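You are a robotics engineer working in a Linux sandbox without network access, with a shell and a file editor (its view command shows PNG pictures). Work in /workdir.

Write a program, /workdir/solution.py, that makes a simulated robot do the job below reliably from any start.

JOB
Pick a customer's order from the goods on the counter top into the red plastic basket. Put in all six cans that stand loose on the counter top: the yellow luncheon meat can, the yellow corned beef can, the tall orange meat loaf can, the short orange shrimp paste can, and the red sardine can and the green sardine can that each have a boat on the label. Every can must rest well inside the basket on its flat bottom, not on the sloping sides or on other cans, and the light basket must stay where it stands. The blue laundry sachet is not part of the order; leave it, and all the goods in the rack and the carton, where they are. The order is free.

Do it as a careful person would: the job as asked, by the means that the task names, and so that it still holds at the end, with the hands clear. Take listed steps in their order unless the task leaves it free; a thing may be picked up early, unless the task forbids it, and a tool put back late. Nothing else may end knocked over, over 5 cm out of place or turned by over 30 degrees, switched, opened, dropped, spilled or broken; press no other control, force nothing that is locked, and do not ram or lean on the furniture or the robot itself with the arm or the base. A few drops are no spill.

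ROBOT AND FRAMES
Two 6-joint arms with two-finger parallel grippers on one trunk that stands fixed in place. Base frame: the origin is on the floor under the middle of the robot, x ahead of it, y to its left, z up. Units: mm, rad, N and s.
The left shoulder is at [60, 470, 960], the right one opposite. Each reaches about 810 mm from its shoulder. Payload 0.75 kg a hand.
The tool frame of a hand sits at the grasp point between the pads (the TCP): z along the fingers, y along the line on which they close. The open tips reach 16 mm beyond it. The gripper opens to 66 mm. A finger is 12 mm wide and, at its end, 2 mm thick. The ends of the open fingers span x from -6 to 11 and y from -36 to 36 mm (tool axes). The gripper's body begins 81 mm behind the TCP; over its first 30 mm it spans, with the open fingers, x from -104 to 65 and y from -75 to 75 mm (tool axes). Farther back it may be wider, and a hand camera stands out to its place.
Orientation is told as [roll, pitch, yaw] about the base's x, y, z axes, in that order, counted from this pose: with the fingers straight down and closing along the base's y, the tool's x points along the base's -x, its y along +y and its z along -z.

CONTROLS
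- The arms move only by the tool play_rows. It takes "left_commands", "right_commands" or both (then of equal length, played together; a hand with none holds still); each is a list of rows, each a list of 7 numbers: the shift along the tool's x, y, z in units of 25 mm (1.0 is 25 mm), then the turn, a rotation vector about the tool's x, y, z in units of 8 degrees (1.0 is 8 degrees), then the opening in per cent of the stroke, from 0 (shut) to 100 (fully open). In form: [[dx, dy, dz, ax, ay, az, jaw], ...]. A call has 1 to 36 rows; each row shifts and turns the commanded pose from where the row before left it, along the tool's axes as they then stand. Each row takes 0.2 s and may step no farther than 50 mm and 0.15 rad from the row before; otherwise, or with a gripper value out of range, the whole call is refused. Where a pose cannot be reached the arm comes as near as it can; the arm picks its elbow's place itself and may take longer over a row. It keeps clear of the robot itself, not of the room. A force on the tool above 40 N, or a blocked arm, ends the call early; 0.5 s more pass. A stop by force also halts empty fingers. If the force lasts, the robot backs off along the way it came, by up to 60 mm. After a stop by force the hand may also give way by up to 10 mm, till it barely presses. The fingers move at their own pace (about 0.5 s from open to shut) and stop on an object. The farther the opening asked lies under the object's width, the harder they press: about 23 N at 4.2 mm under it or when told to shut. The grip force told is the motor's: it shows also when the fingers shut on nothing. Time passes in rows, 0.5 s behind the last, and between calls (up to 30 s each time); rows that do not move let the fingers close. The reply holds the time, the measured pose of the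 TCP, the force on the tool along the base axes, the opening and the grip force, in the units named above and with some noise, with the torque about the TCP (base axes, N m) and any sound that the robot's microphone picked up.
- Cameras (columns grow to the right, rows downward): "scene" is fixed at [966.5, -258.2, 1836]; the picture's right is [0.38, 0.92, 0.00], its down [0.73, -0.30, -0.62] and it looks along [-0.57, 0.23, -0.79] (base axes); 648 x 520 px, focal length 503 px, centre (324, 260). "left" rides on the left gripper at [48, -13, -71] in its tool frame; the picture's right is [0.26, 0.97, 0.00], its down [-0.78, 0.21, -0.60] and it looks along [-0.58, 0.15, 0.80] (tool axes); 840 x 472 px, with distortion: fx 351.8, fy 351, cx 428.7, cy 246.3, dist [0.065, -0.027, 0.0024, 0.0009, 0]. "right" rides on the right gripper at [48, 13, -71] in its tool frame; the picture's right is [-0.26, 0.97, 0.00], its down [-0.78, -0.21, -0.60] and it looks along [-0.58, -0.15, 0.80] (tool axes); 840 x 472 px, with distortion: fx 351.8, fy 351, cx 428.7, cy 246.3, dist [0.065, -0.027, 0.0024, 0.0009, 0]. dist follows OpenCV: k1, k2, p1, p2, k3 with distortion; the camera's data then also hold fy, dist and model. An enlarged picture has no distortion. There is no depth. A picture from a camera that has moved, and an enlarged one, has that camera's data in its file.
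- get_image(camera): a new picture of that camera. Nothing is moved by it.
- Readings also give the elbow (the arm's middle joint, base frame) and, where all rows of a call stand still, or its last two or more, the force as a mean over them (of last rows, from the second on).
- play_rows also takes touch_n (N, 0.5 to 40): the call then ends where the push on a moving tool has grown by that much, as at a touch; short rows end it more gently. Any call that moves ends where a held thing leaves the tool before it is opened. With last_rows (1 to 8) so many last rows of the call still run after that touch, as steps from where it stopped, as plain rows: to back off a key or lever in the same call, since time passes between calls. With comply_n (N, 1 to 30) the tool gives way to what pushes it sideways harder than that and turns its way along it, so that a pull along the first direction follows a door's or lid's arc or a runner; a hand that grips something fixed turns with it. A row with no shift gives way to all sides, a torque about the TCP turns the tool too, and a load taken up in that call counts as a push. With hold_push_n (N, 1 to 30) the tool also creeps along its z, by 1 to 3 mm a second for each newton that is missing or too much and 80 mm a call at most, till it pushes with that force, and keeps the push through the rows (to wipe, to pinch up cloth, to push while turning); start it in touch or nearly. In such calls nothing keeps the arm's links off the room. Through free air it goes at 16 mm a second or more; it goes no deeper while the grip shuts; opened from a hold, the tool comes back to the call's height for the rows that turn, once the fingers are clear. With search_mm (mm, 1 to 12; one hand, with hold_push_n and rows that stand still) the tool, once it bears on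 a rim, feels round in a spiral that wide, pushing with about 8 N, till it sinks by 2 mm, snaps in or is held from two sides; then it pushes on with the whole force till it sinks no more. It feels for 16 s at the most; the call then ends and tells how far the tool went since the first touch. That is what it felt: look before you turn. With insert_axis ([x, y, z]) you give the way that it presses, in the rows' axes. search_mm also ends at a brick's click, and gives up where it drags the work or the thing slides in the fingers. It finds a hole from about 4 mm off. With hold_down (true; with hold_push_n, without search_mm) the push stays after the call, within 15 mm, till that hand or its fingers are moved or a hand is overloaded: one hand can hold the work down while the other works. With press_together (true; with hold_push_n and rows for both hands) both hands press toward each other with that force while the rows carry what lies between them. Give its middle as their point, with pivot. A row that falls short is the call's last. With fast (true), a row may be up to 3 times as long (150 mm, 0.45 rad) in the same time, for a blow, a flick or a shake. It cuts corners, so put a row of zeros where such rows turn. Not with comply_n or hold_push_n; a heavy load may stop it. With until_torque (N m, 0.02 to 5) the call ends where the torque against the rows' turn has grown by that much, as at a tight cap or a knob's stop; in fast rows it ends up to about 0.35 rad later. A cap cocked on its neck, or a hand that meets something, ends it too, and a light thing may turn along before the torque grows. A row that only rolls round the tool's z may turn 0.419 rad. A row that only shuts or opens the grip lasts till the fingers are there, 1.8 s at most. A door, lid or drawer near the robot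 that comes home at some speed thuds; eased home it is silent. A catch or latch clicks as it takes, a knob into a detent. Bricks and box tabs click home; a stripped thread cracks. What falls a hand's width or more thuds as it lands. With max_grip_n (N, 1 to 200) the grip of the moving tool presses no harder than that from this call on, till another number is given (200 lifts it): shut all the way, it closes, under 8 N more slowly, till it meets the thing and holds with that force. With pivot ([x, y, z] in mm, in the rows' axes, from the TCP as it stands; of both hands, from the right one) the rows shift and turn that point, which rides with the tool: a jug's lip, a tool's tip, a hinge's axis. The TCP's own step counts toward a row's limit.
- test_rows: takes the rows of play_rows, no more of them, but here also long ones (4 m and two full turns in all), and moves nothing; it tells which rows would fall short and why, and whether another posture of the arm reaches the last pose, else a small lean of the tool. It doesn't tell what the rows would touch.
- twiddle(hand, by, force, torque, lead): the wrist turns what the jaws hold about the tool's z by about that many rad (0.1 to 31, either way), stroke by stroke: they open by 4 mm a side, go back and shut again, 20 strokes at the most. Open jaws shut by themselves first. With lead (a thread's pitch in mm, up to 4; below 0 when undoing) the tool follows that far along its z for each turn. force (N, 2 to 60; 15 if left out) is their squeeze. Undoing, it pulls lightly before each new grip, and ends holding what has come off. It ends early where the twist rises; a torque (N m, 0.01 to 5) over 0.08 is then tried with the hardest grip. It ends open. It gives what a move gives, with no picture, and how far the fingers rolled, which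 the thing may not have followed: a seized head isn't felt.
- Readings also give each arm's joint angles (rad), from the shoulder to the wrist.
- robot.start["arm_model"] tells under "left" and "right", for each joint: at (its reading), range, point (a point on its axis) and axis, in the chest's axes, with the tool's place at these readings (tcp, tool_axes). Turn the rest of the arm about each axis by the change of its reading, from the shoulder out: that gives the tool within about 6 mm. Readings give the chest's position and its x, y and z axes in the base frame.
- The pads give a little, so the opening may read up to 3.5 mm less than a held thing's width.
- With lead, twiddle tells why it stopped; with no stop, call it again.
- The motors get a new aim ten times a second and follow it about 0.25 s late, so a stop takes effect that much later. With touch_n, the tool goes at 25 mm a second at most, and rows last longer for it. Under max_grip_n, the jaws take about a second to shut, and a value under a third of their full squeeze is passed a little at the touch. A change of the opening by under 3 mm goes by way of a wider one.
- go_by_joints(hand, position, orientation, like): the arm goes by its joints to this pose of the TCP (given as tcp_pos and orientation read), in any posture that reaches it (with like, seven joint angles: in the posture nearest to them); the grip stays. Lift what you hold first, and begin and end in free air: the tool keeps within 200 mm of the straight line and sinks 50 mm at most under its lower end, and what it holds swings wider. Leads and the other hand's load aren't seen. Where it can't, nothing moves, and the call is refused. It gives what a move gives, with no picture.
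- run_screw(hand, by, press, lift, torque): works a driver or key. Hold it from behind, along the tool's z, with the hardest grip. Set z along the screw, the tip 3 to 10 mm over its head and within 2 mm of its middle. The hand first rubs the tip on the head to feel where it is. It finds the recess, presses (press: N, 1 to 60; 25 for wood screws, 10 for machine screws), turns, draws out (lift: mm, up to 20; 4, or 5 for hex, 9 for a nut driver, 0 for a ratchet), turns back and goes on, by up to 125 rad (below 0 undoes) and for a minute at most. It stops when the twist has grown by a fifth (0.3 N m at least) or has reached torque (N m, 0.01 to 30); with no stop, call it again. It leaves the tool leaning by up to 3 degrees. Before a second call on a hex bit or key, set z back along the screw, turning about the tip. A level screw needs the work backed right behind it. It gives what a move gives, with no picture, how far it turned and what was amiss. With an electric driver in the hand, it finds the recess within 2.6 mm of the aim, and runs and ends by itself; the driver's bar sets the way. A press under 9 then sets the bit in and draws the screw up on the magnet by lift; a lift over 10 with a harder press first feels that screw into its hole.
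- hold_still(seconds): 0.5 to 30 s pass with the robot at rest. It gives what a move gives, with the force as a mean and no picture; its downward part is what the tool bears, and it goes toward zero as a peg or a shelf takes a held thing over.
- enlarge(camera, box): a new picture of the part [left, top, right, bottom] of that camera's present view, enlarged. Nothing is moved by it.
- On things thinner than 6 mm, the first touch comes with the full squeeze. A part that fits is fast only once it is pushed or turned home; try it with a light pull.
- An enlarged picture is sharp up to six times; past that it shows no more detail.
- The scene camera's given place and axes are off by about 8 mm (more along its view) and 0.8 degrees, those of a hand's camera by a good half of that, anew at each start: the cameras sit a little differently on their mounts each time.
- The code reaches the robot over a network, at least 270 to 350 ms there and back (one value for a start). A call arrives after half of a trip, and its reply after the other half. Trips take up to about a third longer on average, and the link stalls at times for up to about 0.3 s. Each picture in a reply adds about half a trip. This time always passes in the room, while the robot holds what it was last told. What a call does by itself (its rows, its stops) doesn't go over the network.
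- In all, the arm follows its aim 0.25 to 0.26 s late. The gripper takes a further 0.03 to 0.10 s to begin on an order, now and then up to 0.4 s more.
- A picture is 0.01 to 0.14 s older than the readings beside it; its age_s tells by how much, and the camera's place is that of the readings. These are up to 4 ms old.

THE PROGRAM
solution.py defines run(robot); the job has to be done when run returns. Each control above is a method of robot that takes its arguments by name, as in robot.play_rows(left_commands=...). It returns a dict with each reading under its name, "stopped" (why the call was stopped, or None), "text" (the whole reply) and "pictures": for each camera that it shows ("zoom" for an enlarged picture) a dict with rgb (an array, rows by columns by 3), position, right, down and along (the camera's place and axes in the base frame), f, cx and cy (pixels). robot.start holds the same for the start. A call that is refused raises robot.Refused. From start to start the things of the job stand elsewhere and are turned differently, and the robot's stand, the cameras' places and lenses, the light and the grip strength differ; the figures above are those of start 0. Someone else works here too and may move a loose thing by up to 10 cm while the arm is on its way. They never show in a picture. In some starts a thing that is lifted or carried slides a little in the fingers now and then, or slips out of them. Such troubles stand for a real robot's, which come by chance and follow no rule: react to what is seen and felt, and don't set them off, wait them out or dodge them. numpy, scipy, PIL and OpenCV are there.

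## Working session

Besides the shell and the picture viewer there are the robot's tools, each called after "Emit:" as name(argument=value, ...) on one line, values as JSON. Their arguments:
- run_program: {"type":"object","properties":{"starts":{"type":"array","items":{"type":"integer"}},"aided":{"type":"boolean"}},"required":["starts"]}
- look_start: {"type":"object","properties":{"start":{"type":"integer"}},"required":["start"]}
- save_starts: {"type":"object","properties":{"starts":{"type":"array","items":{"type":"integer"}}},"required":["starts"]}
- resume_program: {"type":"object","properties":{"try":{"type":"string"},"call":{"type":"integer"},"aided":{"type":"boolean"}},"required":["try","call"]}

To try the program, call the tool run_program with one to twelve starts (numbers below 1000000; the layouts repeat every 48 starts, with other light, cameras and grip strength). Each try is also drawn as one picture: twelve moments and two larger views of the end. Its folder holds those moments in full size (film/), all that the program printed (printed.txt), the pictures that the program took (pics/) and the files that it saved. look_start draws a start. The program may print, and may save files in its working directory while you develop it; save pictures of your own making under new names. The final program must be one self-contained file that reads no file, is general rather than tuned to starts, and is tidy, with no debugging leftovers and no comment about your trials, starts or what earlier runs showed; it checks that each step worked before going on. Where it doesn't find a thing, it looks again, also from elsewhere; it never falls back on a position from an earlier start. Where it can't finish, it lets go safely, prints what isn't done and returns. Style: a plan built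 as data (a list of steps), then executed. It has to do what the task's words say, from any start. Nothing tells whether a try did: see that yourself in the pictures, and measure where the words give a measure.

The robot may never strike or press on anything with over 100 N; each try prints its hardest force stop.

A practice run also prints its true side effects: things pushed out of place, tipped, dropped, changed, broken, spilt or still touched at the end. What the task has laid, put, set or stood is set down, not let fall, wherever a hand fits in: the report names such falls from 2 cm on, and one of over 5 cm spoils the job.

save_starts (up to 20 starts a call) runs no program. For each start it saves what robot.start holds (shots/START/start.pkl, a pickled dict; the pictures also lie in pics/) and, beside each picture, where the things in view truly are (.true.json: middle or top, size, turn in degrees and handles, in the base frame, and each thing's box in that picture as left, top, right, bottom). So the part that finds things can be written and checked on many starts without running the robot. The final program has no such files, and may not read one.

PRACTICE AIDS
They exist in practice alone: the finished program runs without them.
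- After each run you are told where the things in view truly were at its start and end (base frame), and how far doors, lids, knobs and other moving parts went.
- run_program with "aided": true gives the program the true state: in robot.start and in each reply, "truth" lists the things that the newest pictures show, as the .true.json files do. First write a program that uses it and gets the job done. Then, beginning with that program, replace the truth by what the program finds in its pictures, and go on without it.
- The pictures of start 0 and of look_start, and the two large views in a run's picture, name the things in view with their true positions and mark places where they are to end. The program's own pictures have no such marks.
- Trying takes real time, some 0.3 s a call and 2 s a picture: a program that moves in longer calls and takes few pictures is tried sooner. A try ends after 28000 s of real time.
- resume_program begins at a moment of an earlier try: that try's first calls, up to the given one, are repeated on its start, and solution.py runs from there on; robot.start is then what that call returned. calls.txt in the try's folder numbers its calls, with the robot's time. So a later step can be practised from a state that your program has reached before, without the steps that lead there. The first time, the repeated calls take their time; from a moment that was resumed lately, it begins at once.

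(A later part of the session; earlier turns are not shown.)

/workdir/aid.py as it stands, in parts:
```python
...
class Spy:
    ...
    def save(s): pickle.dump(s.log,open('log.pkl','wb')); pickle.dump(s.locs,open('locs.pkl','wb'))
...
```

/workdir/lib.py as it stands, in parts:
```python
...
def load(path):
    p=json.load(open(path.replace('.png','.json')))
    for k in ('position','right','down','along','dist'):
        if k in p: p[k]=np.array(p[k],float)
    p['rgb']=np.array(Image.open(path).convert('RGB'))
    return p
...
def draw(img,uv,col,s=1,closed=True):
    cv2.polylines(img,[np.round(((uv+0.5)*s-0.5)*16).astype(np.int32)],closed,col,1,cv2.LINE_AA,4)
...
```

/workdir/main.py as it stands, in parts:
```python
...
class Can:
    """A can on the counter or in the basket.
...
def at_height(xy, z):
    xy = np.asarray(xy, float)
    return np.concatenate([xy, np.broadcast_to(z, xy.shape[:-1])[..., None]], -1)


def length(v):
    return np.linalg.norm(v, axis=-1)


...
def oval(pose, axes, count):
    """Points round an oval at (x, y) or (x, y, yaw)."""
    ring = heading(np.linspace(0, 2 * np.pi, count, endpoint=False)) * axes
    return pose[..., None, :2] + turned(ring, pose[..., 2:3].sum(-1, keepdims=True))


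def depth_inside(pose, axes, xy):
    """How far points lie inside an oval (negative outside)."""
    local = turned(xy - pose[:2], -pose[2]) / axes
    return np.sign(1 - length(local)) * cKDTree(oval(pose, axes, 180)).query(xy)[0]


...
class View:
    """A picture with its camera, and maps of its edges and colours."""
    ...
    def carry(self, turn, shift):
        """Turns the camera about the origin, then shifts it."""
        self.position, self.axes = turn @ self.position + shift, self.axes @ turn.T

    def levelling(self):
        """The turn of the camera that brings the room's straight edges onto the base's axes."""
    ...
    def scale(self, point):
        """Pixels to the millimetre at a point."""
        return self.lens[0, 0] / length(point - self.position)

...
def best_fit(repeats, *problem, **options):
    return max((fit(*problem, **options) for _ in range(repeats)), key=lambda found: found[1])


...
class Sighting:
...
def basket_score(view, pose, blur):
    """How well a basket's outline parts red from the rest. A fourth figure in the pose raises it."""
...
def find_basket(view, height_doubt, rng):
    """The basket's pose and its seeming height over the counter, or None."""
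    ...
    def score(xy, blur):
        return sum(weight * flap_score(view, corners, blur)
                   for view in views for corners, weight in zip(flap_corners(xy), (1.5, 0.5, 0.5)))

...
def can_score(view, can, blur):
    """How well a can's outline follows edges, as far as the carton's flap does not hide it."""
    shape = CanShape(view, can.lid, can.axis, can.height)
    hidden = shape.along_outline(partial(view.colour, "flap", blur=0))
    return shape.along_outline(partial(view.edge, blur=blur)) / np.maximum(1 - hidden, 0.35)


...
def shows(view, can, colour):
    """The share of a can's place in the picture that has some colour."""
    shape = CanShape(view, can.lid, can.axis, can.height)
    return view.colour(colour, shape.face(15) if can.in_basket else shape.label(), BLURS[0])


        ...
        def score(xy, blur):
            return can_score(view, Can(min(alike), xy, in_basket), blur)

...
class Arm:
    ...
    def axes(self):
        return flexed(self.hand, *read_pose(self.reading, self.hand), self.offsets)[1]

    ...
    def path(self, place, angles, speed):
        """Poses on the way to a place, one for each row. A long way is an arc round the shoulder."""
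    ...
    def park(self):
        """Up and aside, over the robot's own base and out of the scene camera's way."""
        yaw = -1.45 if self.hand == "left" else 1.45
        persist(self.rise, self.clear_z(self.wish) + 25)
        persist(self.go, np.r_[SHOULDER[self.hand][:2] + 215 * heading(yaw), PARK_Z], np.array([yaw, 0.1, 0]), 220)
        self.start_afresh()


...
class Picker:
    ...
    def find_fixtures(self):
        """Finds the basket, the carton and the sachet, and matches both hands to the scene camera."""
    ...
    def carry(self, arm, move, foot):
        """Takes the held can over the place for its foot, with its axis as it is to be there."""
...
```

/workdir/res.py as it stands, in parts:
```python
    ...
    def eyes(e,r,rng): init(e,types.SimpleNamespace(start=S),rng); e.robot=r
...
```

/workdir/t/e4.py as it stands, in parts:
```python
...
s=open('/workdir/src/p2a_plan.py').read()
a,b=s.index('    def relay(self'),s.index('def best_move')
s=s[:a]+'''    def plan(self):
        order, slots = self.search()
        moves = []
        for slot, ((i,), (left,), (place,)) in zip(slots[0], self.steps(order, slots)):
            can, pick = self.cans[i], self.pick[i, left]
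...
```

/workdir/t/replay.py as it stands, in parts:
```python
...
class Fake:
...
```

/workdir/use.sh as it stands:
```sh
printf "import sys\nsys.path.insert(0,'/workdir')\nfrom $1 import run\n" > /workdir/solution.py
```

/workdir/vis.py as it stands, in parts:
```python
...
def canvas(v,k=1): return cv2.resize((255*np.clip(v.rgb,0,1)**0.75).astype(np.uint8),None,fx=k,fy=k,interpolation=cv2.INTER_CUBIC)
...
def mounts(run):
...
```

```bash
cd /workdir/t; cat endgap.py | head -12; python - <<'E'
import sys; sys.path.insert(0,'/workdir')
import main as M, numpy as np
def gaps(name,b,cans):
    b=np.array([b[0],b[1],np.radians(b[2])]); c=np.array(cans,float); d=M.length(c[:,None]-c)+1e3*np.eye(6)
    print(name,'to edge of flat bottom',(M.depth_inside(b,M.FLOOR_AXES,c)-27).round(1),'least gap between cans',(d.min()-54).round(1))
gaps(177855,(416,-16,-163),[(433,40),(368,7),(465,-36),(335,-50),(402,-63),(495,18)])
gaps(383468,(444,61,1),[(436,85),(522,44),(391,24),(459,15),(369,84),(496,101)])
gaps(174388,(499,9,174),[(546,49),(586,-6),(482,53),(419,27),(522,-26),(454,-28)])
gaps(83167,(587,62,-82),[(646,18),(559,51),(585,-17),(548,121),(610,128),(637,77)])
gaps(98321,(436,22,96),[(488,8),(408,94),(393,-32),(458,-50),(419,31),(468,72)])
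gaps(874546,(418,0,68),[(396,55),(461,14),(462,80),(380,-69),(379,-1),(449,-53)])
E
```

```text
import numpy as np
from scipy.spatial import cKDTree
def gaps(name,b,cans):
    a=np.linspace(0,2*np.pi,720); r=np.c_[123*np.cos(a),91*np.sin(a)]
    y=np.radians(b[2]); R=np.array([[np.cos(y),-np.sin(y)],[np.sin(y),np.cos(y)]])
    r=r@R.T+b[:2]; c=np.array(cans,float)
    d=cKDTree(r).query(c)[0]-27
    dd=np.linalg.norm(c[:,None]-c,axis=-1)+np.eye(6)*999
    print(name,'gap to edge of flat bottom',np.round(d,1),' least can-can gap',round(dd.min()-54,1))
177855 to edge of flat bottom [11.1 21.1 22.8  7.4 20.   9.1] least gap between cans 7.8
383468 to edge of flat bottom [39.6 12.3 14.9 17.  11.2 12.7] least gap between cans 8.1
174388 to edge of flat bottom [11.8  7.4 20.  12.9 28.3 15.3] least gap between cans 10.1
83167 to edge of flat bottom [ 1.2 34.5 14.8 14.  13.8 12.2] least gap between cans 3.7
98321 to edge of flat bottom [12.3 13.7  5.8 17.6 47.4 17.3] least gap between cans 9.9
874546 to edge of flat bottom [15.1 25.5  3.7 16.  27.1  9.7] least gap between cans 4.5
```

View /workdir/runs/040_start83167/film.png

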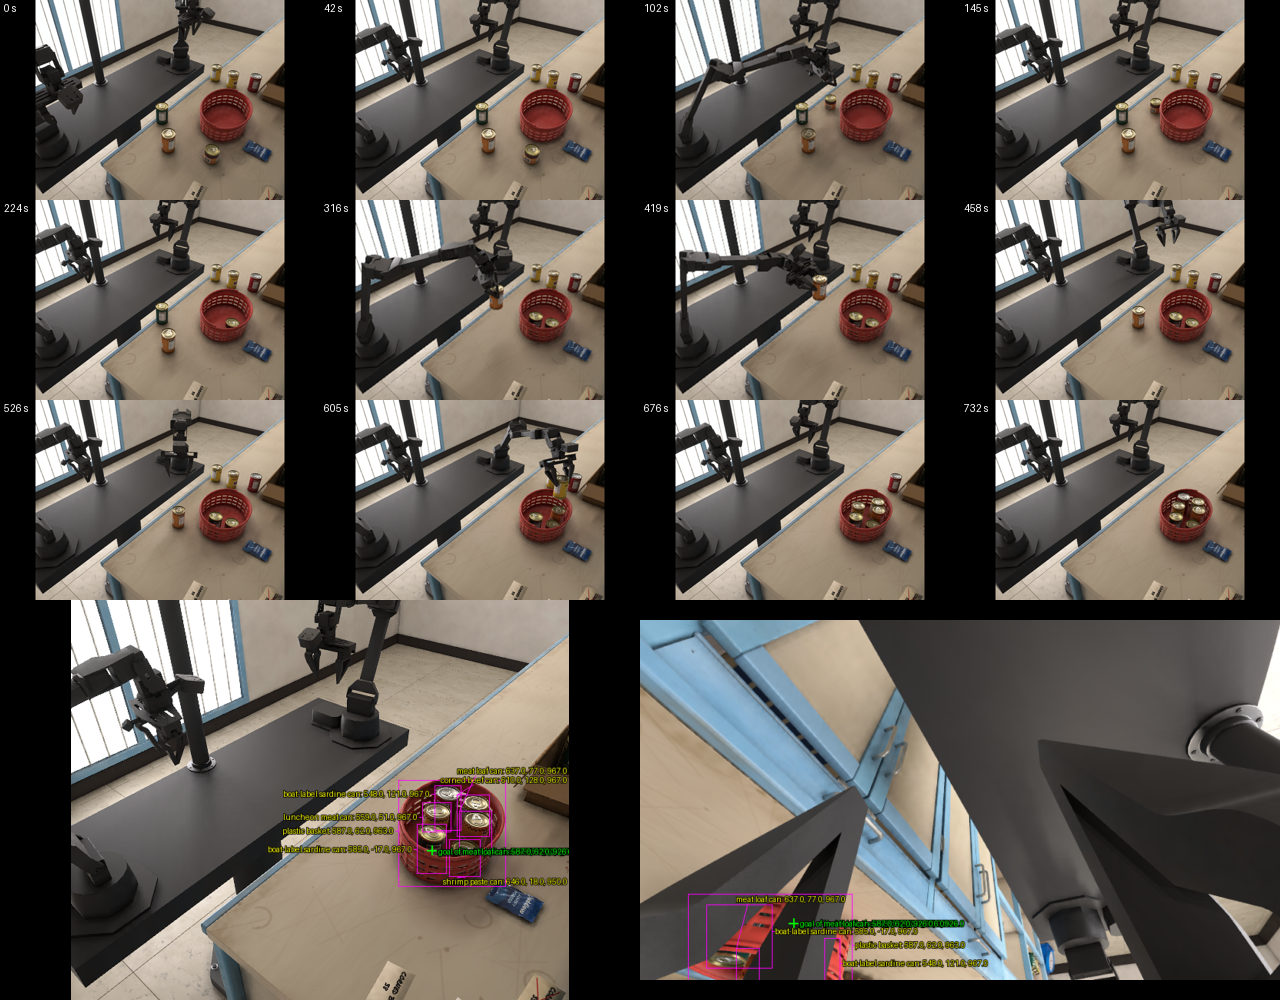

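Emit:
run_program(starts=[170028,156270,901504,379106,29099,405923])

```text
start 170028: the program ran to its end; ended at 75 s after 45 calls; force stops 0; side effects: none; picture: runs/041_start170028/film.png
truly, at the start (base frame, mm): shrimp paste can middle [527.0, -331.0, 947.0], turned -120.0 degrees; plastic basket middle [445.0, 18.0, 963.0], turned -176.0 degrees; luncheon meat can middle [314.0, 329.0, 964.0], turned -12.0 degrees; boat-label sardine can middle [399.0, -233.0, 964.0], turned -162.0 degrees; boat-label sardine can middle [385.0, 188.0, 964.0], turned -72.0 degrees; corned beef can middle [531.0, 386.0, 964.0], turned 160.0 degrees; meat loaf can middle [323.0, -330.0, 964.0], turned 154.0 degrees; red basket handle middle [441.0, 82.0, 1010.0], turned to -0.0 degrees (shut 0.0, open 180.0); card drawer middle [448.0, 282.0, 848.0], slid to 0.0 (shut 0.0, open 280.0); sardine carton front flap middle [593.0, 250.0, 983.0], turned to 248.0 degrees (shut 0.0, open 252.0); cloth drawer middle [448.0, -291.0, 848.0], slid to 0.0 (shut 0.0, open 280.0); coin middle [600.0, 610.0, 921.0], turned -90.0 degrees; fish-label sardine can middle [648.0, 337.0, 968.0], turned -92.0 degrees; sardine carton left flap middle [705.0, 421.0, 1017.0], turned to 186.0 degrees (shut 0.0, open 194.0); coin middle [635.0, 585.0, 921.0], turned -20.0 degrees
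truly, at the end (base frame, mm): shrimp paste can middle [527.0, -331.0, 947.0], turned -120.0 degrees; plastic basket middle [445.0, 18.0, 963.0], turned -176.0 degrees; luncheon meat can middle [314.0, 329.0, 964.0], turned -12.0 degrees; boat-label sardine can middle [399.0, -233.0, 964.0], turned -162.0 degrees; boat-label sardine can middle [385.0, 188.0, 964.0], turned -72.0 degrees; corned beef can middle [531.0, 386.0, 964.0], turned 160.0 degrees; meat loaf can middle [323.0, -330.0, 964.0], turned 154.0 degrees; red basket handle middle [441.0, 82.0, 1010.0], turned to -0.0 degrees (shut 0.0, open 180.0)
truly, parts that move: red basket handle turns from 0 (shut) to 180 (open) degrees: -0 at the start, -0 to -0 on the way, -0 at the end; card drawer slides from 0 (shut) to 280 (open) mm: 0 at the start, 0 to 0 on the way, 0 at the end; sardine carton front flap turns from 0 (shut) to 252 (open) degrees: 248 at the start, 248 to 248 on the way, 248 at the end; cloth drawer slides from 0 (shut) to 280 (open) mm: 0 at the start, 0 to 0 on the way, 0 at the end; sardine carton left flap turns from 0 (shut) to 194 (open) degrees: 186 at the start, 186 to 186 on the way, 186 at the end; sardine carton right flap turns from 0 (shut) to 194 (open) degrees: 186 at the start, 186 to 186 on the way, 186 at the end
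Given up: the right hand does not see the basket.
Not done: the yellow can was not found.
Not done: the yellow can was not found.
Not done: the orange can was not found.
Not done: the short can was not found.
Not done: the red can was not found.
Not done: the green can was not found.

start 156270: the program ran to its end; ended at 504 s after 282 calls; force stops 0; side effects: none; picture: runs/041_start156270/film.png
truly, at the start (base frame, mm): shrimp paste can middle [532.0, 51.0, 947.0], turned -6.0 degrees; plastic basket middle [447.0, 203.0, 963.0], turned 178.0 degrees; luncheon meat can middle [391.0, 432.0, 964.0], turned -178.0 degrees; boat-label sardine can middle [399.0, -11.0, 964.0], turned 79.0 degrees; boat-label sardine can middle [536.0, 361.0, 964.0], turned -111.0 degrees; corned beef can middle [438.0, 577.0, 964.0], turned -173.0 degrees; meat loaf can middle [468.0, -276.0, 964.0], turned 19.0 degrees; red basket handle middle [449.0, 267.0, 1010.0], turned to -0.0 degrees (shut 0.0, open 180.0)
truly, at the end (base frame, mm): shrimp paste can middle [398.0, 161.0, 950.0], turned -65.0 degrees; plastic basket middle [447.0, 203.0, 963.0], turned 178.0 degrees; luncheon meat can middle [433.0, 245.0, 967.0], turned -148.0 degrees; boat-label sardine can middle [497.0, 237.0, 967.0], turned 159.0 degrees; boat-label sardine can middle [369.0, 219.0, 967.0], turned -111.0 degrees; corned beef can middle [525.0, 178.0, 967.0], turned 117.0 degrees; meat loaf can middle [463.0, 160.0, 967.0], turned 70.0 degrees; red basket handle middle [450.0, 267.0, 1010.0], turned to -0.0 degrees (shut 0.0, open 180.0)
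truly, parts that move: red basket handle turns from 0 (shut) to 180 (open) degrees: -0 at the start, -0 to -0 on the way, -0 at the end; sardine carton front flap turns from 0 (shut) to 252 (open) degrees: 248 at the start, 248 to 248 on the way, 248 at the end; card drawer slides from 0 (shut) to 280 (open) mm: 0 at the start, 0 to 0 on the way, 0 at the end; sardine carton right flap turns from 0 (shut) to 194 (open) degrees: 186 at the start, 186 to 186 on the way, 186 at the end; cloth drawer slides from 0 (shut) to 280 (open) mm: 0 at the start, 0 to 0 on the way, 0 at the end; sardine carton left flap turns from 0 (shut) to 194 (open) degrees: 186 at the start, 186 to 186 on the way, 186 at the end

start 901504: the program ran to its end; ended at 996 s after 381 calls; force stops 0; side effects: none; picture: runs/041_start901504/film.png
truly, at the start (base frame, mm): shrimp paste can middle [578.0, -425.0, 947.0], turned -94.0 degrees; plastic basket middle [454.0, -83.0, 963.0], turned 68.0 degrees; luncheon meat can middle [390.0, 153.0, 964.0], turned 136.0 degrees; boat-label sardine can middle [409.0, -294.0, 964.0], turned 4.0 degrees; boat-label sardine can middle [528.0, 259.0, 964.0], turned 85.0 degrees; corned beef can middle [505.0, 134.0, 964.0], turned 38.0 degrees; meat loaf can middle [487.0, -410.0, 964.0], turned 77.0 degrees; red basket handle middle [514.0, -107.0, 1010.0], turned to -0.0 degrees (shut 0.0, open 180.0); card drawer middle [498.0, 432.0, 848.0], slid to 0.0 (shut 0.0, open 280.0); sardine carton front flap middle [643.0, 400.0, 983.0], turned to 248.0 degrees (shut 0.0, open 252.0); cloth drawer middle [498.0, -141.0, 848.0], slid to 0.0 (shut 0.0, open 280.0)
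truly, at the end (base frame, mm): shrimp paste can middle [578.0, -425.0, 947.0], turned -94.0 degrees; plastic basket middle [454.0, -83.0, 963.0], turned 68.0 degrees; luncheon meat can middle [390.0, 153.0, 964.0], turned 136.0 degrees; boat-label sardine can middle [409.0, -294.0, 964.0], turned 4.0 degrees; boat-label sardine can middle [528.0, 259.0, 964.0], turned 85.0 degrees; corned beef can middle [505.0, 134.0, 964.0], turned 38.0 degrees; meat loaf can middle [487.0, -410.0, 964.0], turned 77.0 degrees
truly, parts that move: red basket handle turns from 0 (shut) to 180 (open) degrees: -0 at the start, -0 to -0 on the way, -0 at the end; card drawer slides from 0 (shut) to 280 (open) mm: 0 at the start, 0 to 0 on the way, 0 at the end; sardine carton front flap turns from 0 (shut) to 252 (open) degrees: 248 at the start, 248 to 248 on the way, 248 at the end; cloth drawer slides from 0 (shut) to 280 (open) mm: 0 at the start, 0 to 0 on the way, 0 at the end; sardine carton right flap turns from 0 (shut) to 194 (open) degrees: 186 at the start, 186 to 186 on the way, 186 at the end
Trouble: the short can has been moved.
Trouble: the short can has been moved.
Trouble: the short can has been moved.
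Trouble: the short can has been moved.
Trouble: the short can has been moved.
Trouble: the short can has been moved.
Trouble: the short can has been moved.
Trouble: the short can has been moved.
Trouble: the short can has been moved.
Trouble: the short can has been moved.
Trouble: the short can has been moved.
Trouble: the short can has been moved.
Trouble: the short can has been moved.
Trouble: the short can has been moved.
Trouble: the short can has been moved.
Trouble: the short can has been moved.
Trouble: the short can has been moved.
Trouble: the short can has been moved.
Trouble: the short can has been moved.
Trouble: the short can has been moved.
Trouble: the short can has been moved.
Trouble: the short can has been moved.
Trouble: the short can has been moved.
Trouble: the short can has been moved.
Trouble: the short can has been moved.
Trouble: the short can has been moved.
Trouble: the short can has been moved.
Trouble: the short can has been moved.
Trouble: the short can has been moved.
Trouble: the short can has been moved.
Not done: the green can could not be stood in the basket.
Not done: the red can could not be stood in the basket.
Not done: the yellow can could not be stood in the basket.
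Not done: the orange can could not be stood in the basket.
Not done: the yellow can could not be stood in the basket.
Not done: the short can could not be stood in the basket.

start 379106: the program ran to its end; ended at 366 s after 219 calls; force stops 3, the hardest at 40 N; side effects: none; picture: runs/041_start379106/film.png
truly, at the start (base frame, mm): shrimp paste can middle [577.0, -196.0, 947.0], turned 118.0 degrees; plastic basket middle [417.0, -14.0, 963.0], turned -89.0 degrees; luncheon meat can middle [520.0, 180.0, 964.0], turned 170.0 degrees; boat-label sardine can middle [485.0, -317.0, 964.0], turned 175.0 degrees; boat-label sardine can middle [579.0, 264.0, 964.0], turned 4.0 degrees; corned beef can middle [541.0, 373.0, 964.0], turned 142.0 degrees; meat loaf can middle [405.0, -393.0, 964.0], turned 134.0 degrees; card drawer middle [498.0, 382.0, 848.0], slid to 0.0 (shut 0.0, open 280.0); sardine carton front flap middle [643.0, 350.0, 983.0], turned to 248.0 degrees (shut 0.0, open 252.0); fish-label sardine can middle [698.0, 437.0, 968.0], turned -92.0 degrees
truly, at the end (base frame, mm): shrimp paste can middle [466.0, 4.0, 950.0], turned 118.0 degrees; plastic basket middle [418.0, -14.0, 963.0], turned -89.0 degrees; luncheon meat can middle [459.0, -66.0, 967.0], turned 150.0 degrees; boat-label sardine can middle [402.0, -92.0, 967.0], turned -145.0 degrees; boat-label sardine can middle [387.0, -31.0, 967.0], turned -74.0 degrees; corned beef can middle [380.0, 36.0, 967.0], turned 132.0 degrees; meat loaf can middle [440.0, 66.0, 967.0], turned -176.0 degrees; red basket handle middle [354.0, -15.0, 1010.0], turned to -0.0 degrees (shut 0.0, open 180.0)
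truly, parts that move: card drawer slides from 0 (shut) to 280 (open) mm: 0 at the start, 0 to 0 on the way, 0 at the end; sardine carton front flap turns from 0 (shut) to 252 (open) degrees: 248 at the start, 248 to 248 on the way, 248 at the end; red basket handle turns from 0 (shut) to 180 (open) degrees: -0 at the start, -0 to -0 on the way, -0 at the end; sardine carton right flap turns from 0 (shut) to 194 (open) degrees: 186 at the start, 186 to 186 on the way, 186 at the end; cloth drawer slides from 0 (shut) to 280 (open) mm: 0 at the start, 0 to 0 on the way, 0 at the end; sardine carton left flap turns from 0 (shut) to 194 (open) degrees: 186 at the start, 186 to 186 on the way, 186 at the end

start 29099: the program ran to its end; ended at 470 s after 271 calls; force stops 0; side effects: none; picture: runs/041_start29099/film.png
truly, at the start (base frame, mm): shrimp paste can middle [540.0, -178.0, 947.0], turned 123.0 degrees; plastic basket middle [477.0, 187.0, 963.0], turned 5.0 degrees; luncheon meat can middle [391.0, 395.0, 964.0], turned -107.0 degrees; boat-label sardine can middle [432.0, -56.0, 964.0], turned -78.0 degrees; boat-label sardine can middle [485.0, 379.0, 964.0], turned -172.0 degrees; corned beef can middle [462.0, 594.0, 964.0], turned -121.0 degrees; meat loaf can middle [394.0, -183.0, 964.0], turned -132.0 degrees; red basket handle middle [482.0, 123.0, 1010.0], turned to -0.0 degrees (shut 0.0, open 180.0); sardine carton front flap middle [643.0, 400.0, 983.0], turned to 248.0 degrees (shut 0.0, open 252.0); card drawer middle [498.0, 432.0, 848.0], slid to 0.0 (shut 0.0, open 280.0)
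truly, at the end (base frame, mm): shrimp paste can middle [522.0, 145.0, 950.0], turned 14.0 degrees; plastic basket middle [478.0, 186.0, 963.0], turned 5.0 degrees; luncheon meat can middle [495.0, 221.0, 967.0], turned -97.0 degrees; boat-label sardine can middle [556.0, 196.0, 967.0], turned 1.0 degrees; boat-label sardine can middle [455.0, 144.0, 967.0], turned 171.0 degrees; corned beef can middle [431.0, 226.0, 967.0], turned 160.0 degrees; meat loaf can middle [398.0, 170.0, 967.0], turned 173.0 degrees; red basket handle middle [483.0, 122.0, 1010.0], turned to -0.0 degrees (shut 0.0, open 180.0)
truly, parts that move: red basket handle turns from 0 (shut) to 180 (open) degrees: -0 at the start, -0 to -0 on the way, -0 at the end; sardine carton front flap turns from 0 (shut) to 252 (open) degrees: 248 at the start, 248 to 248 on the way, 248 at the end; card drawer slides from 0 (shut) to 280 (open) mm: 0 at the start, 0 to 0 on the way, 0 at the end; sardine carton right flap turns from 0 (shut) to 194 (open) degrees: 186 at the start, 186 to 186 on the way, 186 at the end; cloth drawer slides from 0 (shut) to 280 (open) mm: 0 at the start, 0 to 0 on the way, 0 at the end; sardine carton left flap turns from 0 (shut) to 194 (open) degrees: 186 at the start, 186 to 186 on the way, 186 at the end

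start 405923: the program ran to its end; ended at 372 s after 222 calls; force stops 2, the hardest at 40 N; side effects: none; picture: runs/041_start405923/film.png
truly, at the start (base frame, mm): shrimp paste can middle [479.0, -133.0, 947.0], turned -104.0 degrees; plastic basket middle [347.0, 58.0, 963.0], turned 178.0 degrees; luncheon meat can middle [357.0, 334.0, 964.0], turned 54.0 degrees; boat-label sardine can middle [328.0, -116.0, 964.0], turned -4.0 degrees; boat-label sardine can middle [353.0, 216.0, 964.0], turned 64.0 degrees; corned beef can middle [462.0, 311.0, 964.0], turned -89.0 degrees; meat loaf can middle [474.0, -300.0, 964.0], turned 43.0 degrees; red basket handle middle [349.0, 122.0, 1010.0], turned to -0.0 degrees (shut 0.0, open 180.0); price card middle [580.0, -350.0, 920.0], turned -82.0 degrees; sardine carton front flap middle [543.0, 400.0, 983.0], turned to 248.0 degrees (shut 0.0, open 252.0); sardine carton right flap middle [655.0, 229.0, 1017.0], turned to 186.0 degrees (shut 0.0, open 194.0); card drawer middle [398.0, 432.0, 848.0], slid to 0.0 (shut 0.0, open 280.0); fish-label sardine can middle [655.0, 313.0, 968.0], turned 92.0 degrees
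truly, at the end (base frame, mm): shrimp paste can middle [332.0, 106.0, 950.0], turned -74.0 degrees; plastic basket middle [347.0, 58.0, 963.0], turned 178.0 degrees; luncheon meat can middle [427.0, 38.0, 967.0], turned 13.0 degrees; boat-label sardine can middle [402.0, 94.0, 967.0], turned -14.0 degrees; boat-label sardine can middle [301.0, 16.0, 967.0], turned 25.0 degrees; corned beef can middle [274.0, 80.0, 967.0], turned -109.0 degrees; meat loaf can middle [365.0, 36.0, 967.0], turned 44.0 degrees; red basket handle middle [349.0, 122.0, 1010.0], turned to -0.0 degrees (shut 0.0, open 180.0); cloth drawer middle [398.0, -141.0, 848.0], slid to 0.0 (shut 0.0, open 280.0)
truly, parts that move: red basket handle turns from 0 (shut) to 180 (open) degrees: -0 at the start, -0 to -0 on the way, -0 at the end; sardine carton front flap turns from 0 (shut) to 252 (open) degrees: 248 at the start, 248 to 248 on the way, 248 at the end; sardine carton right flap turns from 0 (shut) to 194 (open) degrees: 186 at the start, 186 to 186 on the way, 186 at the end; card drawer slides from 0 (shut) to 280 (open) mm: 0 at the start, 0 to 0 on the way, 0 at the end; cloth drawer slides from 0 (shut) to 280 (open) mm: 0 at the start, 0 to 0 on the way, 0 at the end
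```

```bash
cd /workdir; ls runs/041_start170028/pics/*.png | xargs -n1 basename | tr '\n' ' '; echo; ls runs/041_start901504/pics/*.png | head -40 | xargs -n1 basename | tr '\n' ' '; python - <<'E'
from PIL import Image
import glob
def sheet(files,out):
    W=Image.new('RGB',(1680,1000))
    for i,f in enumerate(files): W.paste(Image.open(f),(i%2*840,i//2*476))
    W.save(out)
P='/workdir/runs/041_start170028/pics/'
g=lambda P,k:[f for f in sorted(glob.glob(P+'*_%s.png'%k)) if '/000_' not in f]
sheet([g(P,'left')[0],g(P,'right')[0],g(P,'scene')[0],g(P,'right')[-1]],'v/a.png')
P='/workdir/runs/041_start901504/pics/'
sheet([g(P,'left')[0],g(P,'right')[0],g(P,'scene')[3],g(P,'right')[-1]],'v/b.png')
E
```

```text
000_left.png 000_right.png 000_scene.png 009_scene.png 010_zoom.png 011_zoom.png 012_zoom.png 013_zoom.png 016_left.png 021_right.png 025_scene.png 026_zoom.png 027_zoom.png 028_zoom.png 029_zoom.png 032_left.png 037_right.png 041_scene.png 042_zoom.png 043_zoom.png 044_zoom.png 045_zoom.png 048_left.png 053_right.png 
000_left.png 000_right.png 000_scene.png 009_scene.png 010_zoom.png 011_zoom.png 012_zoom.png 013_zoom.png 016_left.png 021_right.png 025_scene.png 026_zoom.png 027_zoom.png 028_zoom.png 029_zoom.png 030_scene.png 031_zoom.png 032_zoom.png 033_zoom.png 034_zoom.png 037_right.png 042_right.png 043_scene.png 047_scene.png 048_zoom.png 049_zoom.png 050_zoom.png 051_zoom.png 054_right.png 055_scene.png 059_scene.png 060_zoom.png 061_zoom.png 062_zoom.png 063_zoom.png 066_right.png 067_scene.png 070_scene.png 071_zoom.png 072_zoom.png 
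```

View /workdir/v/a.png

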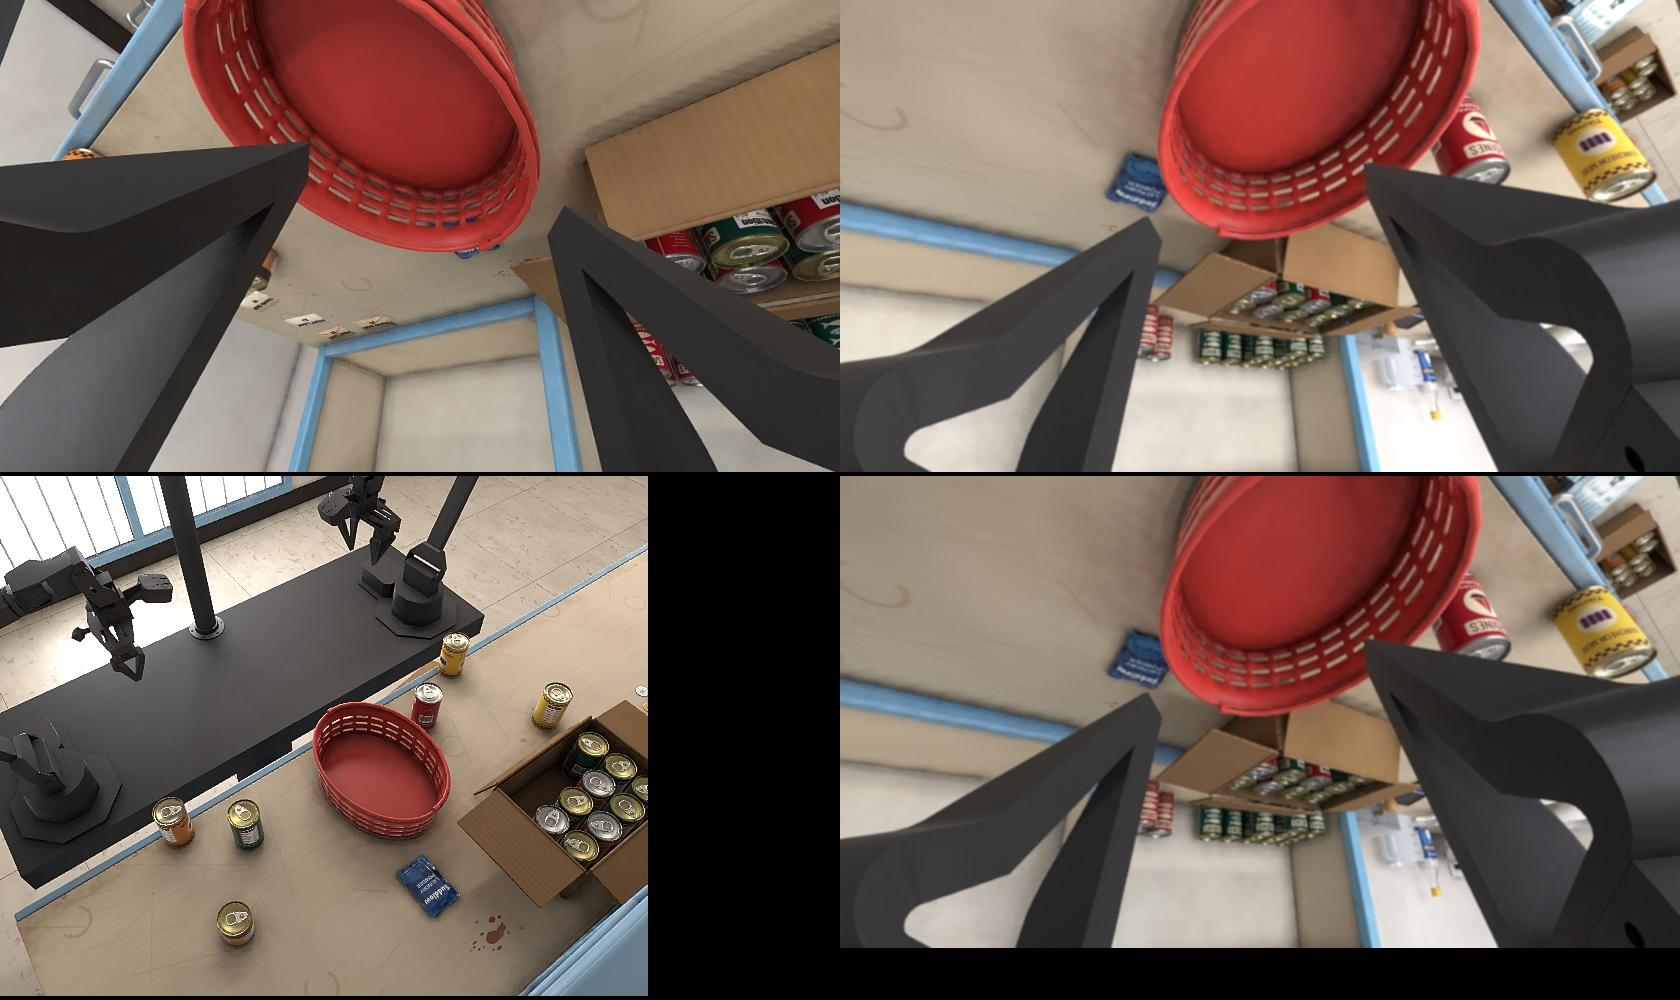

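View /workdir/v/b.png

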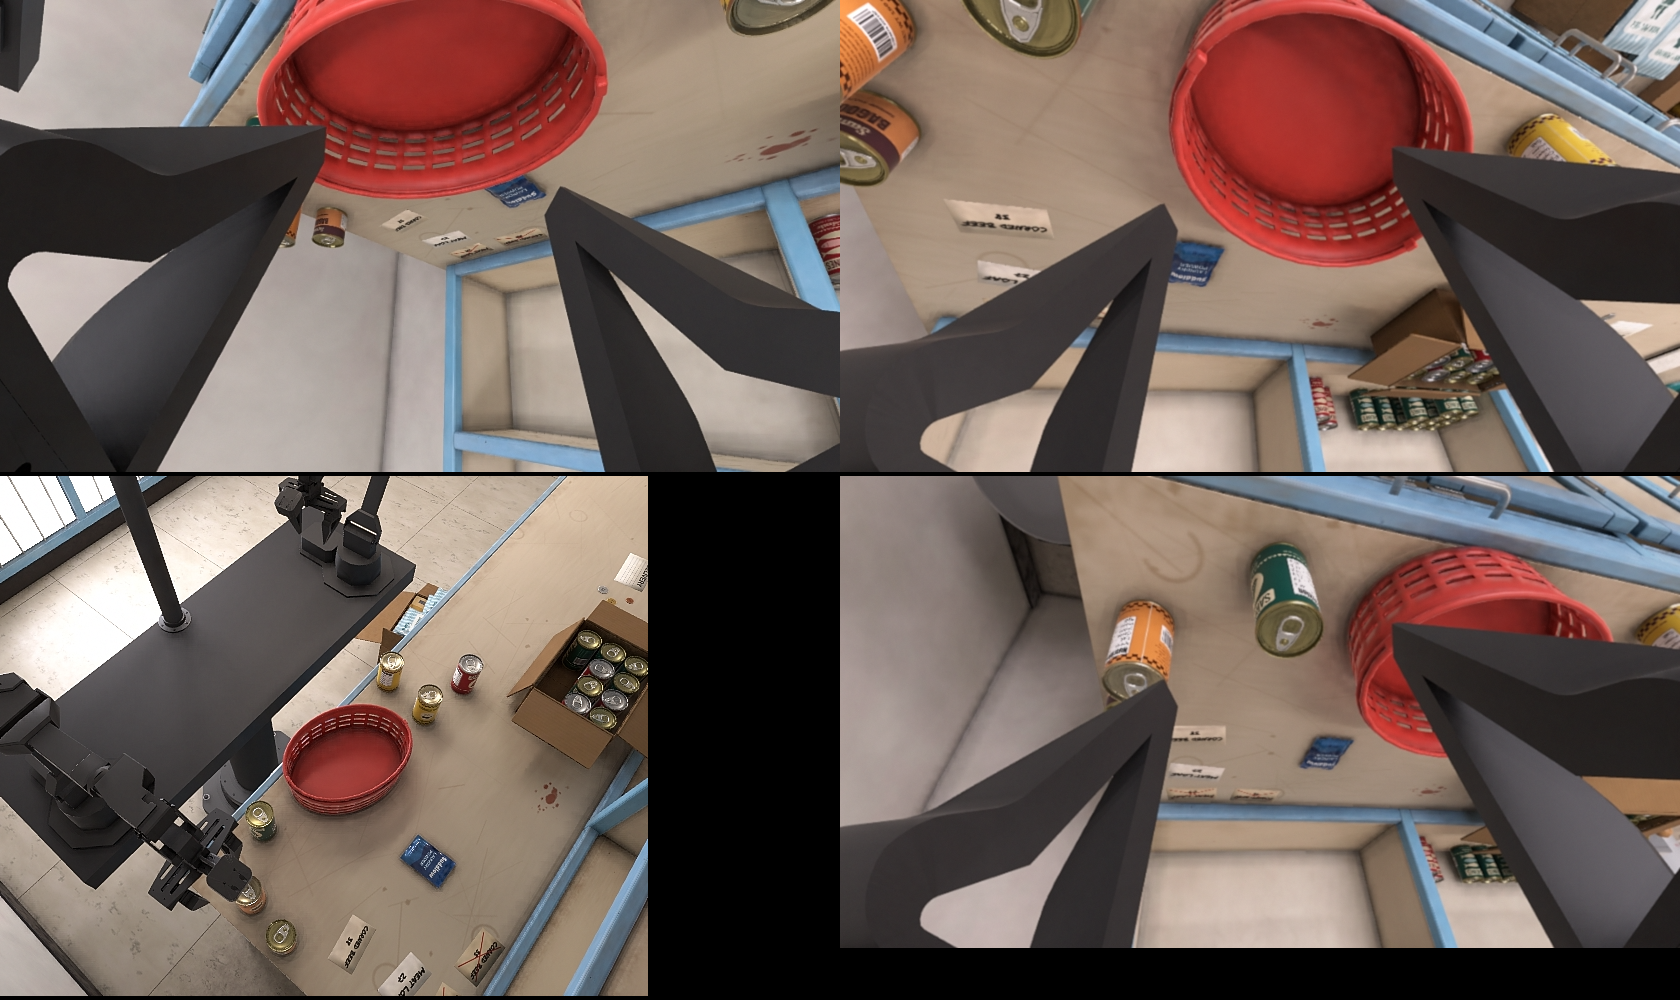

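Emit:
save_starts(starts=[170028,901504])

```text
shots/170028: start.pkl, pics/000_scene.true.json, pics/000_right.true.json, pics/000_left.true.json
shots/901504: start.pkl, pics/000_scene.true.json, pics/000_right.true.json, pics/000_left.true.json
```

```bash
cd /workdir/t; cat > f41.py <<'E'
import sys; sys.path.insert(0,'/workdir')
from vis import *
from functools import partial
P='/workdir/runs/041_start170028/pics/'
b=np.array([445,18,np.radians(-176)])
for f in ('016_left','021_right','053_right'):
    v=M.View(lib.load(P+f+'.png')); turn=v.levelling(); w=v.position-130*v.axes[2]; v.carry(turn,w-turn@w)
    pose,val=M.best_fit(3,partial(M.basket_score,v),np.r_[b,0],(9,9,.05,6),v.scale(np.r_[b[:2],1006]),rng,rounds=18)
    print(f,pose-np.r_[b,0],'score %.2f'%val,[round(float(M.basket_score(v,pose[None],k)[0]),2) for k in M.BLURS])
P='/workdir/runs/041_start901504/pics/'
v=M.View(lib.load(P+'043_scene.png')); pose=M.find_basket(v,12,rng); print(pose); v.position[2]-=pose[3]
xy,val=M.best_fit(3,lambda q,k:M.can_score(v,M.Can('short',q),k),np.array([578,-425.]),(8,8),v.scale(M.MIDDLE),rng); print('short in the scene view',xy,val,'basket offset',pose[:2]-(454,-83))
for d in range(-18,19,3): print(d,' '.join('%.2f'%M.shows(v,M.Can('short',xy+(d,e)),'bare') for e in range(-18,19,3)))
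E
python f41.py; python - <<'E'
from PIL import Image
P='/workdir/runs/041_start901504/pics/'
W=Image.new('RGB',(1680,1000))
for i,f in enumerate(('037_right','042_right','032_zoom','054_right')): W.paste(Image.open(P+f+'.png'),(i%2*840,i//2*476))
W.save('/workdir/v/a.png')
E
```

```text
016_left [-2.8 -0.8 -0.   9.6] score 0.63 [0.63, 0.6, 0.57, 0.55, 0.53]
021_right [14.7 -5.1 -0.  -0.7] score 0.57 [0.57, 0.56, 0.53, 0.52, 0.52]
053_right [14.3 -5.9 -0.  -0.1] score 0.57 [0.57, 0.56, 0.53, 0.52, 0.52]
[ 462.3 -105.4    1.2   -4.8]
short in the scene view [ 584.2 -447.5] 0.6507132524392232 basket offset [  8.3 -22.4]
-18 0.72 0.74 0.74 0.66 0.60 0.52 0.40 0.29 0.27 0.31 0.35 0.42 0.46
-15 0.78 0.73 0.68 0.61 0.51 0.35 0.22 0.11 0.14 0.23 0.36 0.47 0.45
-12 0.74 0.71 0.64 0.55 0.45 0.32 0.17 0.06 0.11 0.21 0.39 0.49 0.47
-9 0.69 0.66 0.61 0.53 0.45 0.37 0.21 0.05 0.14 0.25 0.38 0.50 0.51
-6 0.65 0.62 0.59 0.56 0.51 0.47 0.33 0.22 0.28 0.35 0.43 0.55 0.57
-3 0.64 0.61 0.58 0.58 0.58 0.57 0.56 0.51 0.45 0.48 0.49 0.59 0.62
0 0.68 0.65 0.61 0.59 0.64 0.68 0.75 0.69 0.57 0.53 0.51 0.60 0.65
3 0.72 0.71 0.69 0.72 0.81 0.82 0.84 0.81 0.68 0.58 0.54 0.61 0.66
6 0.78 0.81 0.85 0.92 0.97 0.94 0.91 0.90 0.79 0.66 0.59 0.62 0.67
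9 0.87 0.93 0.98 0.99 1.00 0.99 0.96 0.95 0.89 0.78 0.66 0.64 0.67
12 0.93 0.98 1.00 1.00 1.00 1.00 0.97 0.96 0.95 0.87 0.77 0.71 0.70
15 0.98 1.00 1.00 1.00 1.00 1.00 0.98 0.97 0.97 0.94 0.84 0.76 0.74
18 1.00 1.00 1.00 1.00 1.00 1.00 0.99 0.97 0.98 0.97 0.89 0.79 0.75
```

View /workdir/v/a.png

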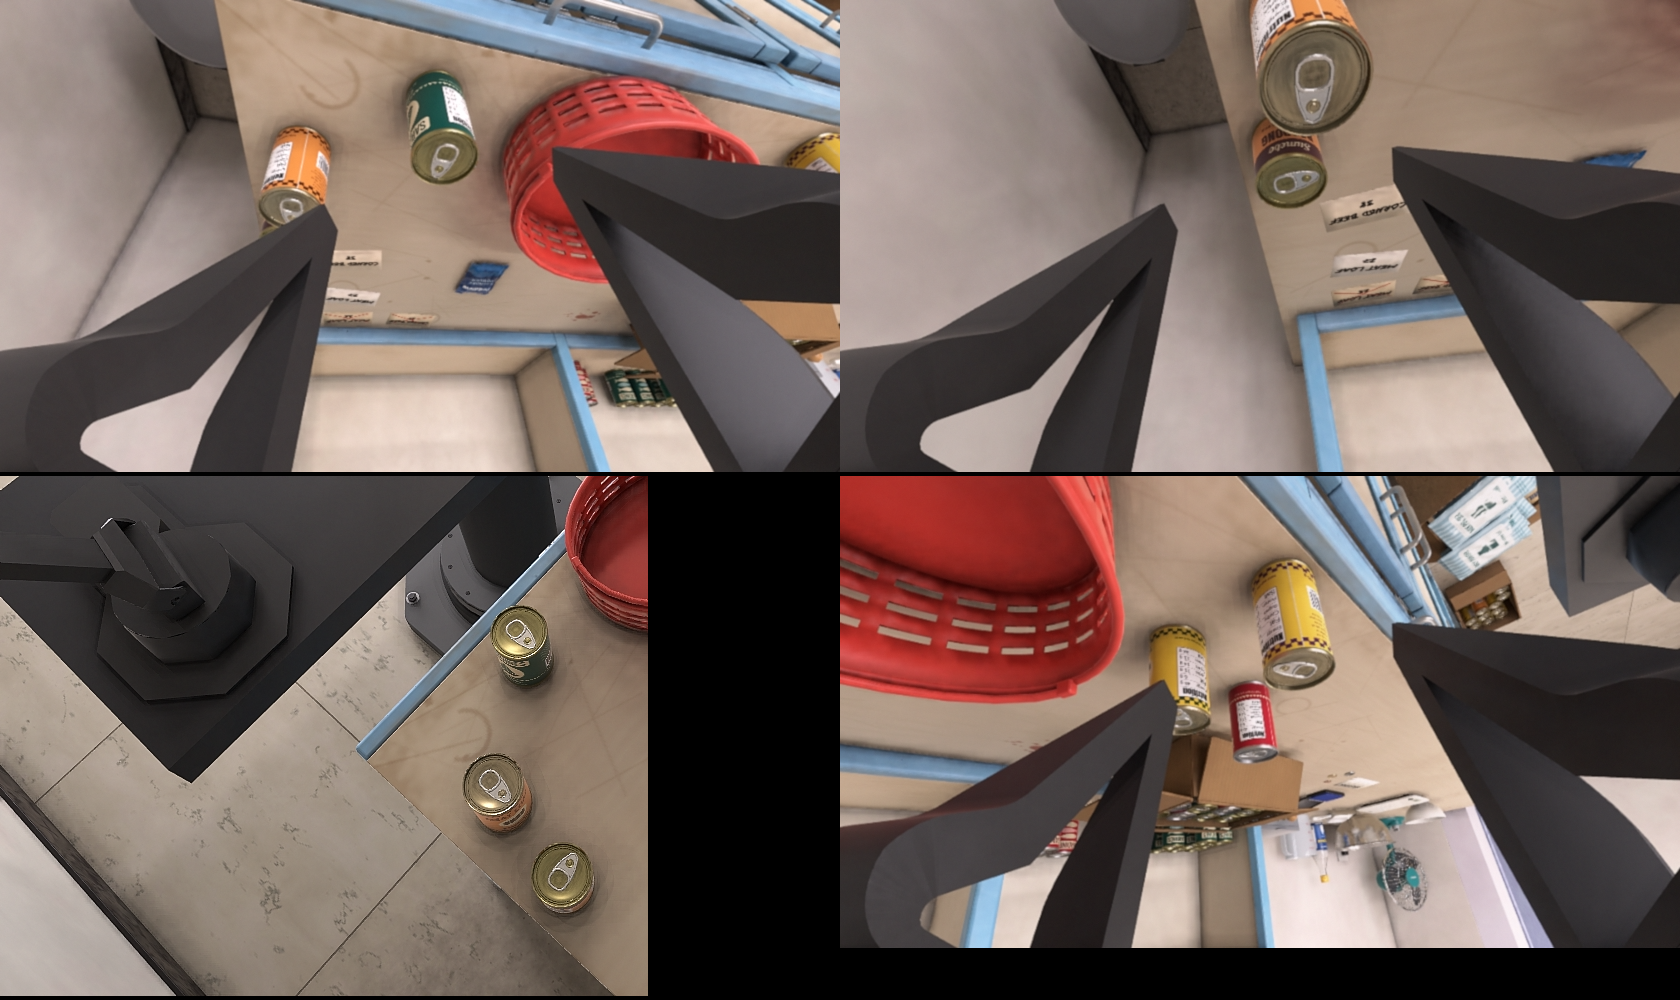

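```bash
cd /workdir; sh use.sh aid; cat solution.py
```

```text
import sys
sys.path.insert(0,'/workdir')
from aid import run
```

Emit:
run_program(starts=[170028], aided=true)

```text
start 170028: the program ran to its end; ended at 83 s after 45 calls; force stops 0; side effects: none; picture: runs/043_start170028/film.png
truly, at the start (base frame, mm): shrimp paste can middle [527.0, -331.0, 947.0], turned -120.0 degrees; plastic basket middle [445.0, 18.0, 963.0], turned -176.0 degrees; luncheon meat can middle [314.0, 329.0, 964.0], turned -12.0 degrees; boat-label sardine can middle [399.0, -233.0, 964.0], turned -162.0 degrees; boat-label sardine can middle [385.0, 188.0, 964.0], turned -72.0 degrees; corned beef can middle [531.0, 386.0, 964.0], turned 160.0 degrees; meat loaf can middle [323.0, -330.0, 964.0], turned 154.0 degrees; red basket handle middle [441.0, 82.0, 1010.0], turned to -0.0 degrees (shut 0.0, open 180.0); card drawer middle [448.0, 282.0, 848.0], slid to 0.0 (shut 0.0, open 280.0); sardine carton front flap middle [593.0, 250.0, 983.0], turned to 248.0 degrees (shut 0.0, open 252.0); cloth drawer middle [448.0, -291.0, 848.0], slid to 0.0 (shut 0.0, open 280.0); coin middle [600.0, 610.0, 921.0], turned -90.0 degrees; fish-label sardine can middle [648.0, 337.0, 968.0], turned -92.0 degrees; sardine carton left flap middle [705.0, 421.0, 1017.0], turned to 186.0 degrees (shut 0.0, open 194.0); coin middle [635.0, 585.0, 921.0], turned -20.0 degrees
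truly, at the end (base frame, mm): shrimp paste can middle [527.0, -331.0, 947.0], turned -120.0 degrees; plastic basket middle [445.0, 18.0, 963.0], turned -176.0 degrees; luncheon meat can middle [314.0, 329.0, 964.0], turned -12.0 degrees; boat-label sardine can middle [399.0, -233.0, 964.0], turned -162.0 degrees; boat-label sardine can middle [385.0, 188.0, 964.0], turned -72.0 degrees; corned beef can middle [531.0, 386.0, 964.0], turned 160.0 degrees; meat loaf can middle [323.0, -330.0, 964.0], turned 154.0 degrees; red basket handle middle [441.0, 82.0, 1010.0], turned to -0.0 degrees (shut 0.0, open 180.0)
truly, parts that move: red basket handle turns from 0 (shut) to 180 (open) degrees: -0 at the start, -0 to -0 on the way, -0 at the end; card drawer slides from 0 (shut) to 280 (open) mm: 0 at the start, 0 to 0 on the way, 0 at the end; sardine carton front flap turns from 0 (shut) to 252 (open) degrees: 248 at the start, 248 to 248 on the way, 248 at the end; cloth drawer slides from 0 (shut) to 280 (open) mm: 0 at the start, 0 to 0 on the way, 0 at the end; sardine carton left flap turns from 0 (shut) to 194 (open) degrees: 186 at the start, 186 to 186 on the way, 186 at the end; sardine carton right flap turns from 0 (shut) to 194 (open) degrees: 186 at the start, 186 to 186 on the way, 186 at the end
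Given up: the right hand does not see the basket.
Not done: the yellow can was not found.
Not done: the yellow can was not found.
Not done: the orange can was not found.
Not done: the short can was not found.
Not done: the red can was not found.
Not done: the green can was not found.
```

```bash
cd /workdir/t; cat ../runs/043_start170028/notes.txt | head; cat > f43.py <<'E'
import sys; sys.path.insert(0,'/workdir'); sys.path.insert(0,'/workdir/t')
from replay import *
R=Fake('runs/043_start170028'); p=M.Picker(R); print({h:m[0] for h,m in p.eyes.mounts.items()})
bf=M.best_fit; lv=M.View.levelling; ims=[]
def best_fit(n,score,guess,*a,**k):
    r=bf(n,score,guess,*a,**k); print('  fit from',guess,'->',r[0],'%.2f'%r[1]); v=score.args[0]
    print('  global',M.find_basket(v,6,rng))
    im=canvas(v)
    for q,c in((guess,(0,255,255)),(r[0],(0,255,0))): draw(im,v,M.at_height(M.oval(q[:3],M.RIM_AXES,60),M.RIM_Z+q[3]),c)
    ims.append(im); return r
def levelling(v):
    t=lv(v); print('  level',np.degrees(Rot.from_matrix(t).as_rotvec())); return t
M.best_fit=best_fit; M.View.levelling=levelling
for a in p.arms.values(): a.park()
try: p.find_fixtures()
except M.Trouble as e: print(e)
sheet(ims,2)
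E
python f43.py
```

```text
  look_at 11 [464.5  31.8] left
  look_at 15 [464.5  31.8] right
  look_at 24 [464.6  31.8] left
  look_at 28 [464.6  31.8] right
  look_at 37 [464.3  32. ] left
  look_at 41 [464.3  32. ] right
!! 45 Given up: the right hand does not see the basket.
END t82 calls 45 cpu 17 [('short', -293.7, 0, 920.0), ('yellow', -270.3, 0, 920.0), ('green', -189.4, 0, 920.0), ('red', -114.4, 0, 920.0), ('yellow', -311.2, 0, 920.0), ('orange', -299.9, 0, 920.0)]
!! 45 Not done: the yellow can was not found.
!! 45 Not done: the yellow can was not found.
{'left': array([ 44.9, -13.6, -65.8]), 'right': array([ 54.2,  17.8, -77. ])}
  level [ 0.2 -1.3 -2.8]
  fit from [464.5  31.8   0.    0. ] -> [448.   18.7   0.1  -1.9] 0.48
  global [448.1  18.5   3.2   3.1]
  level [-1.2 -1.8 -1.5]
  fit from [464.5  31.8   0.    0. ] -> [463.7  18.3   0.   -0.8] 0.34
  global [451.6  10.4   3.2   0.7]
the right hand does not see the basket
```

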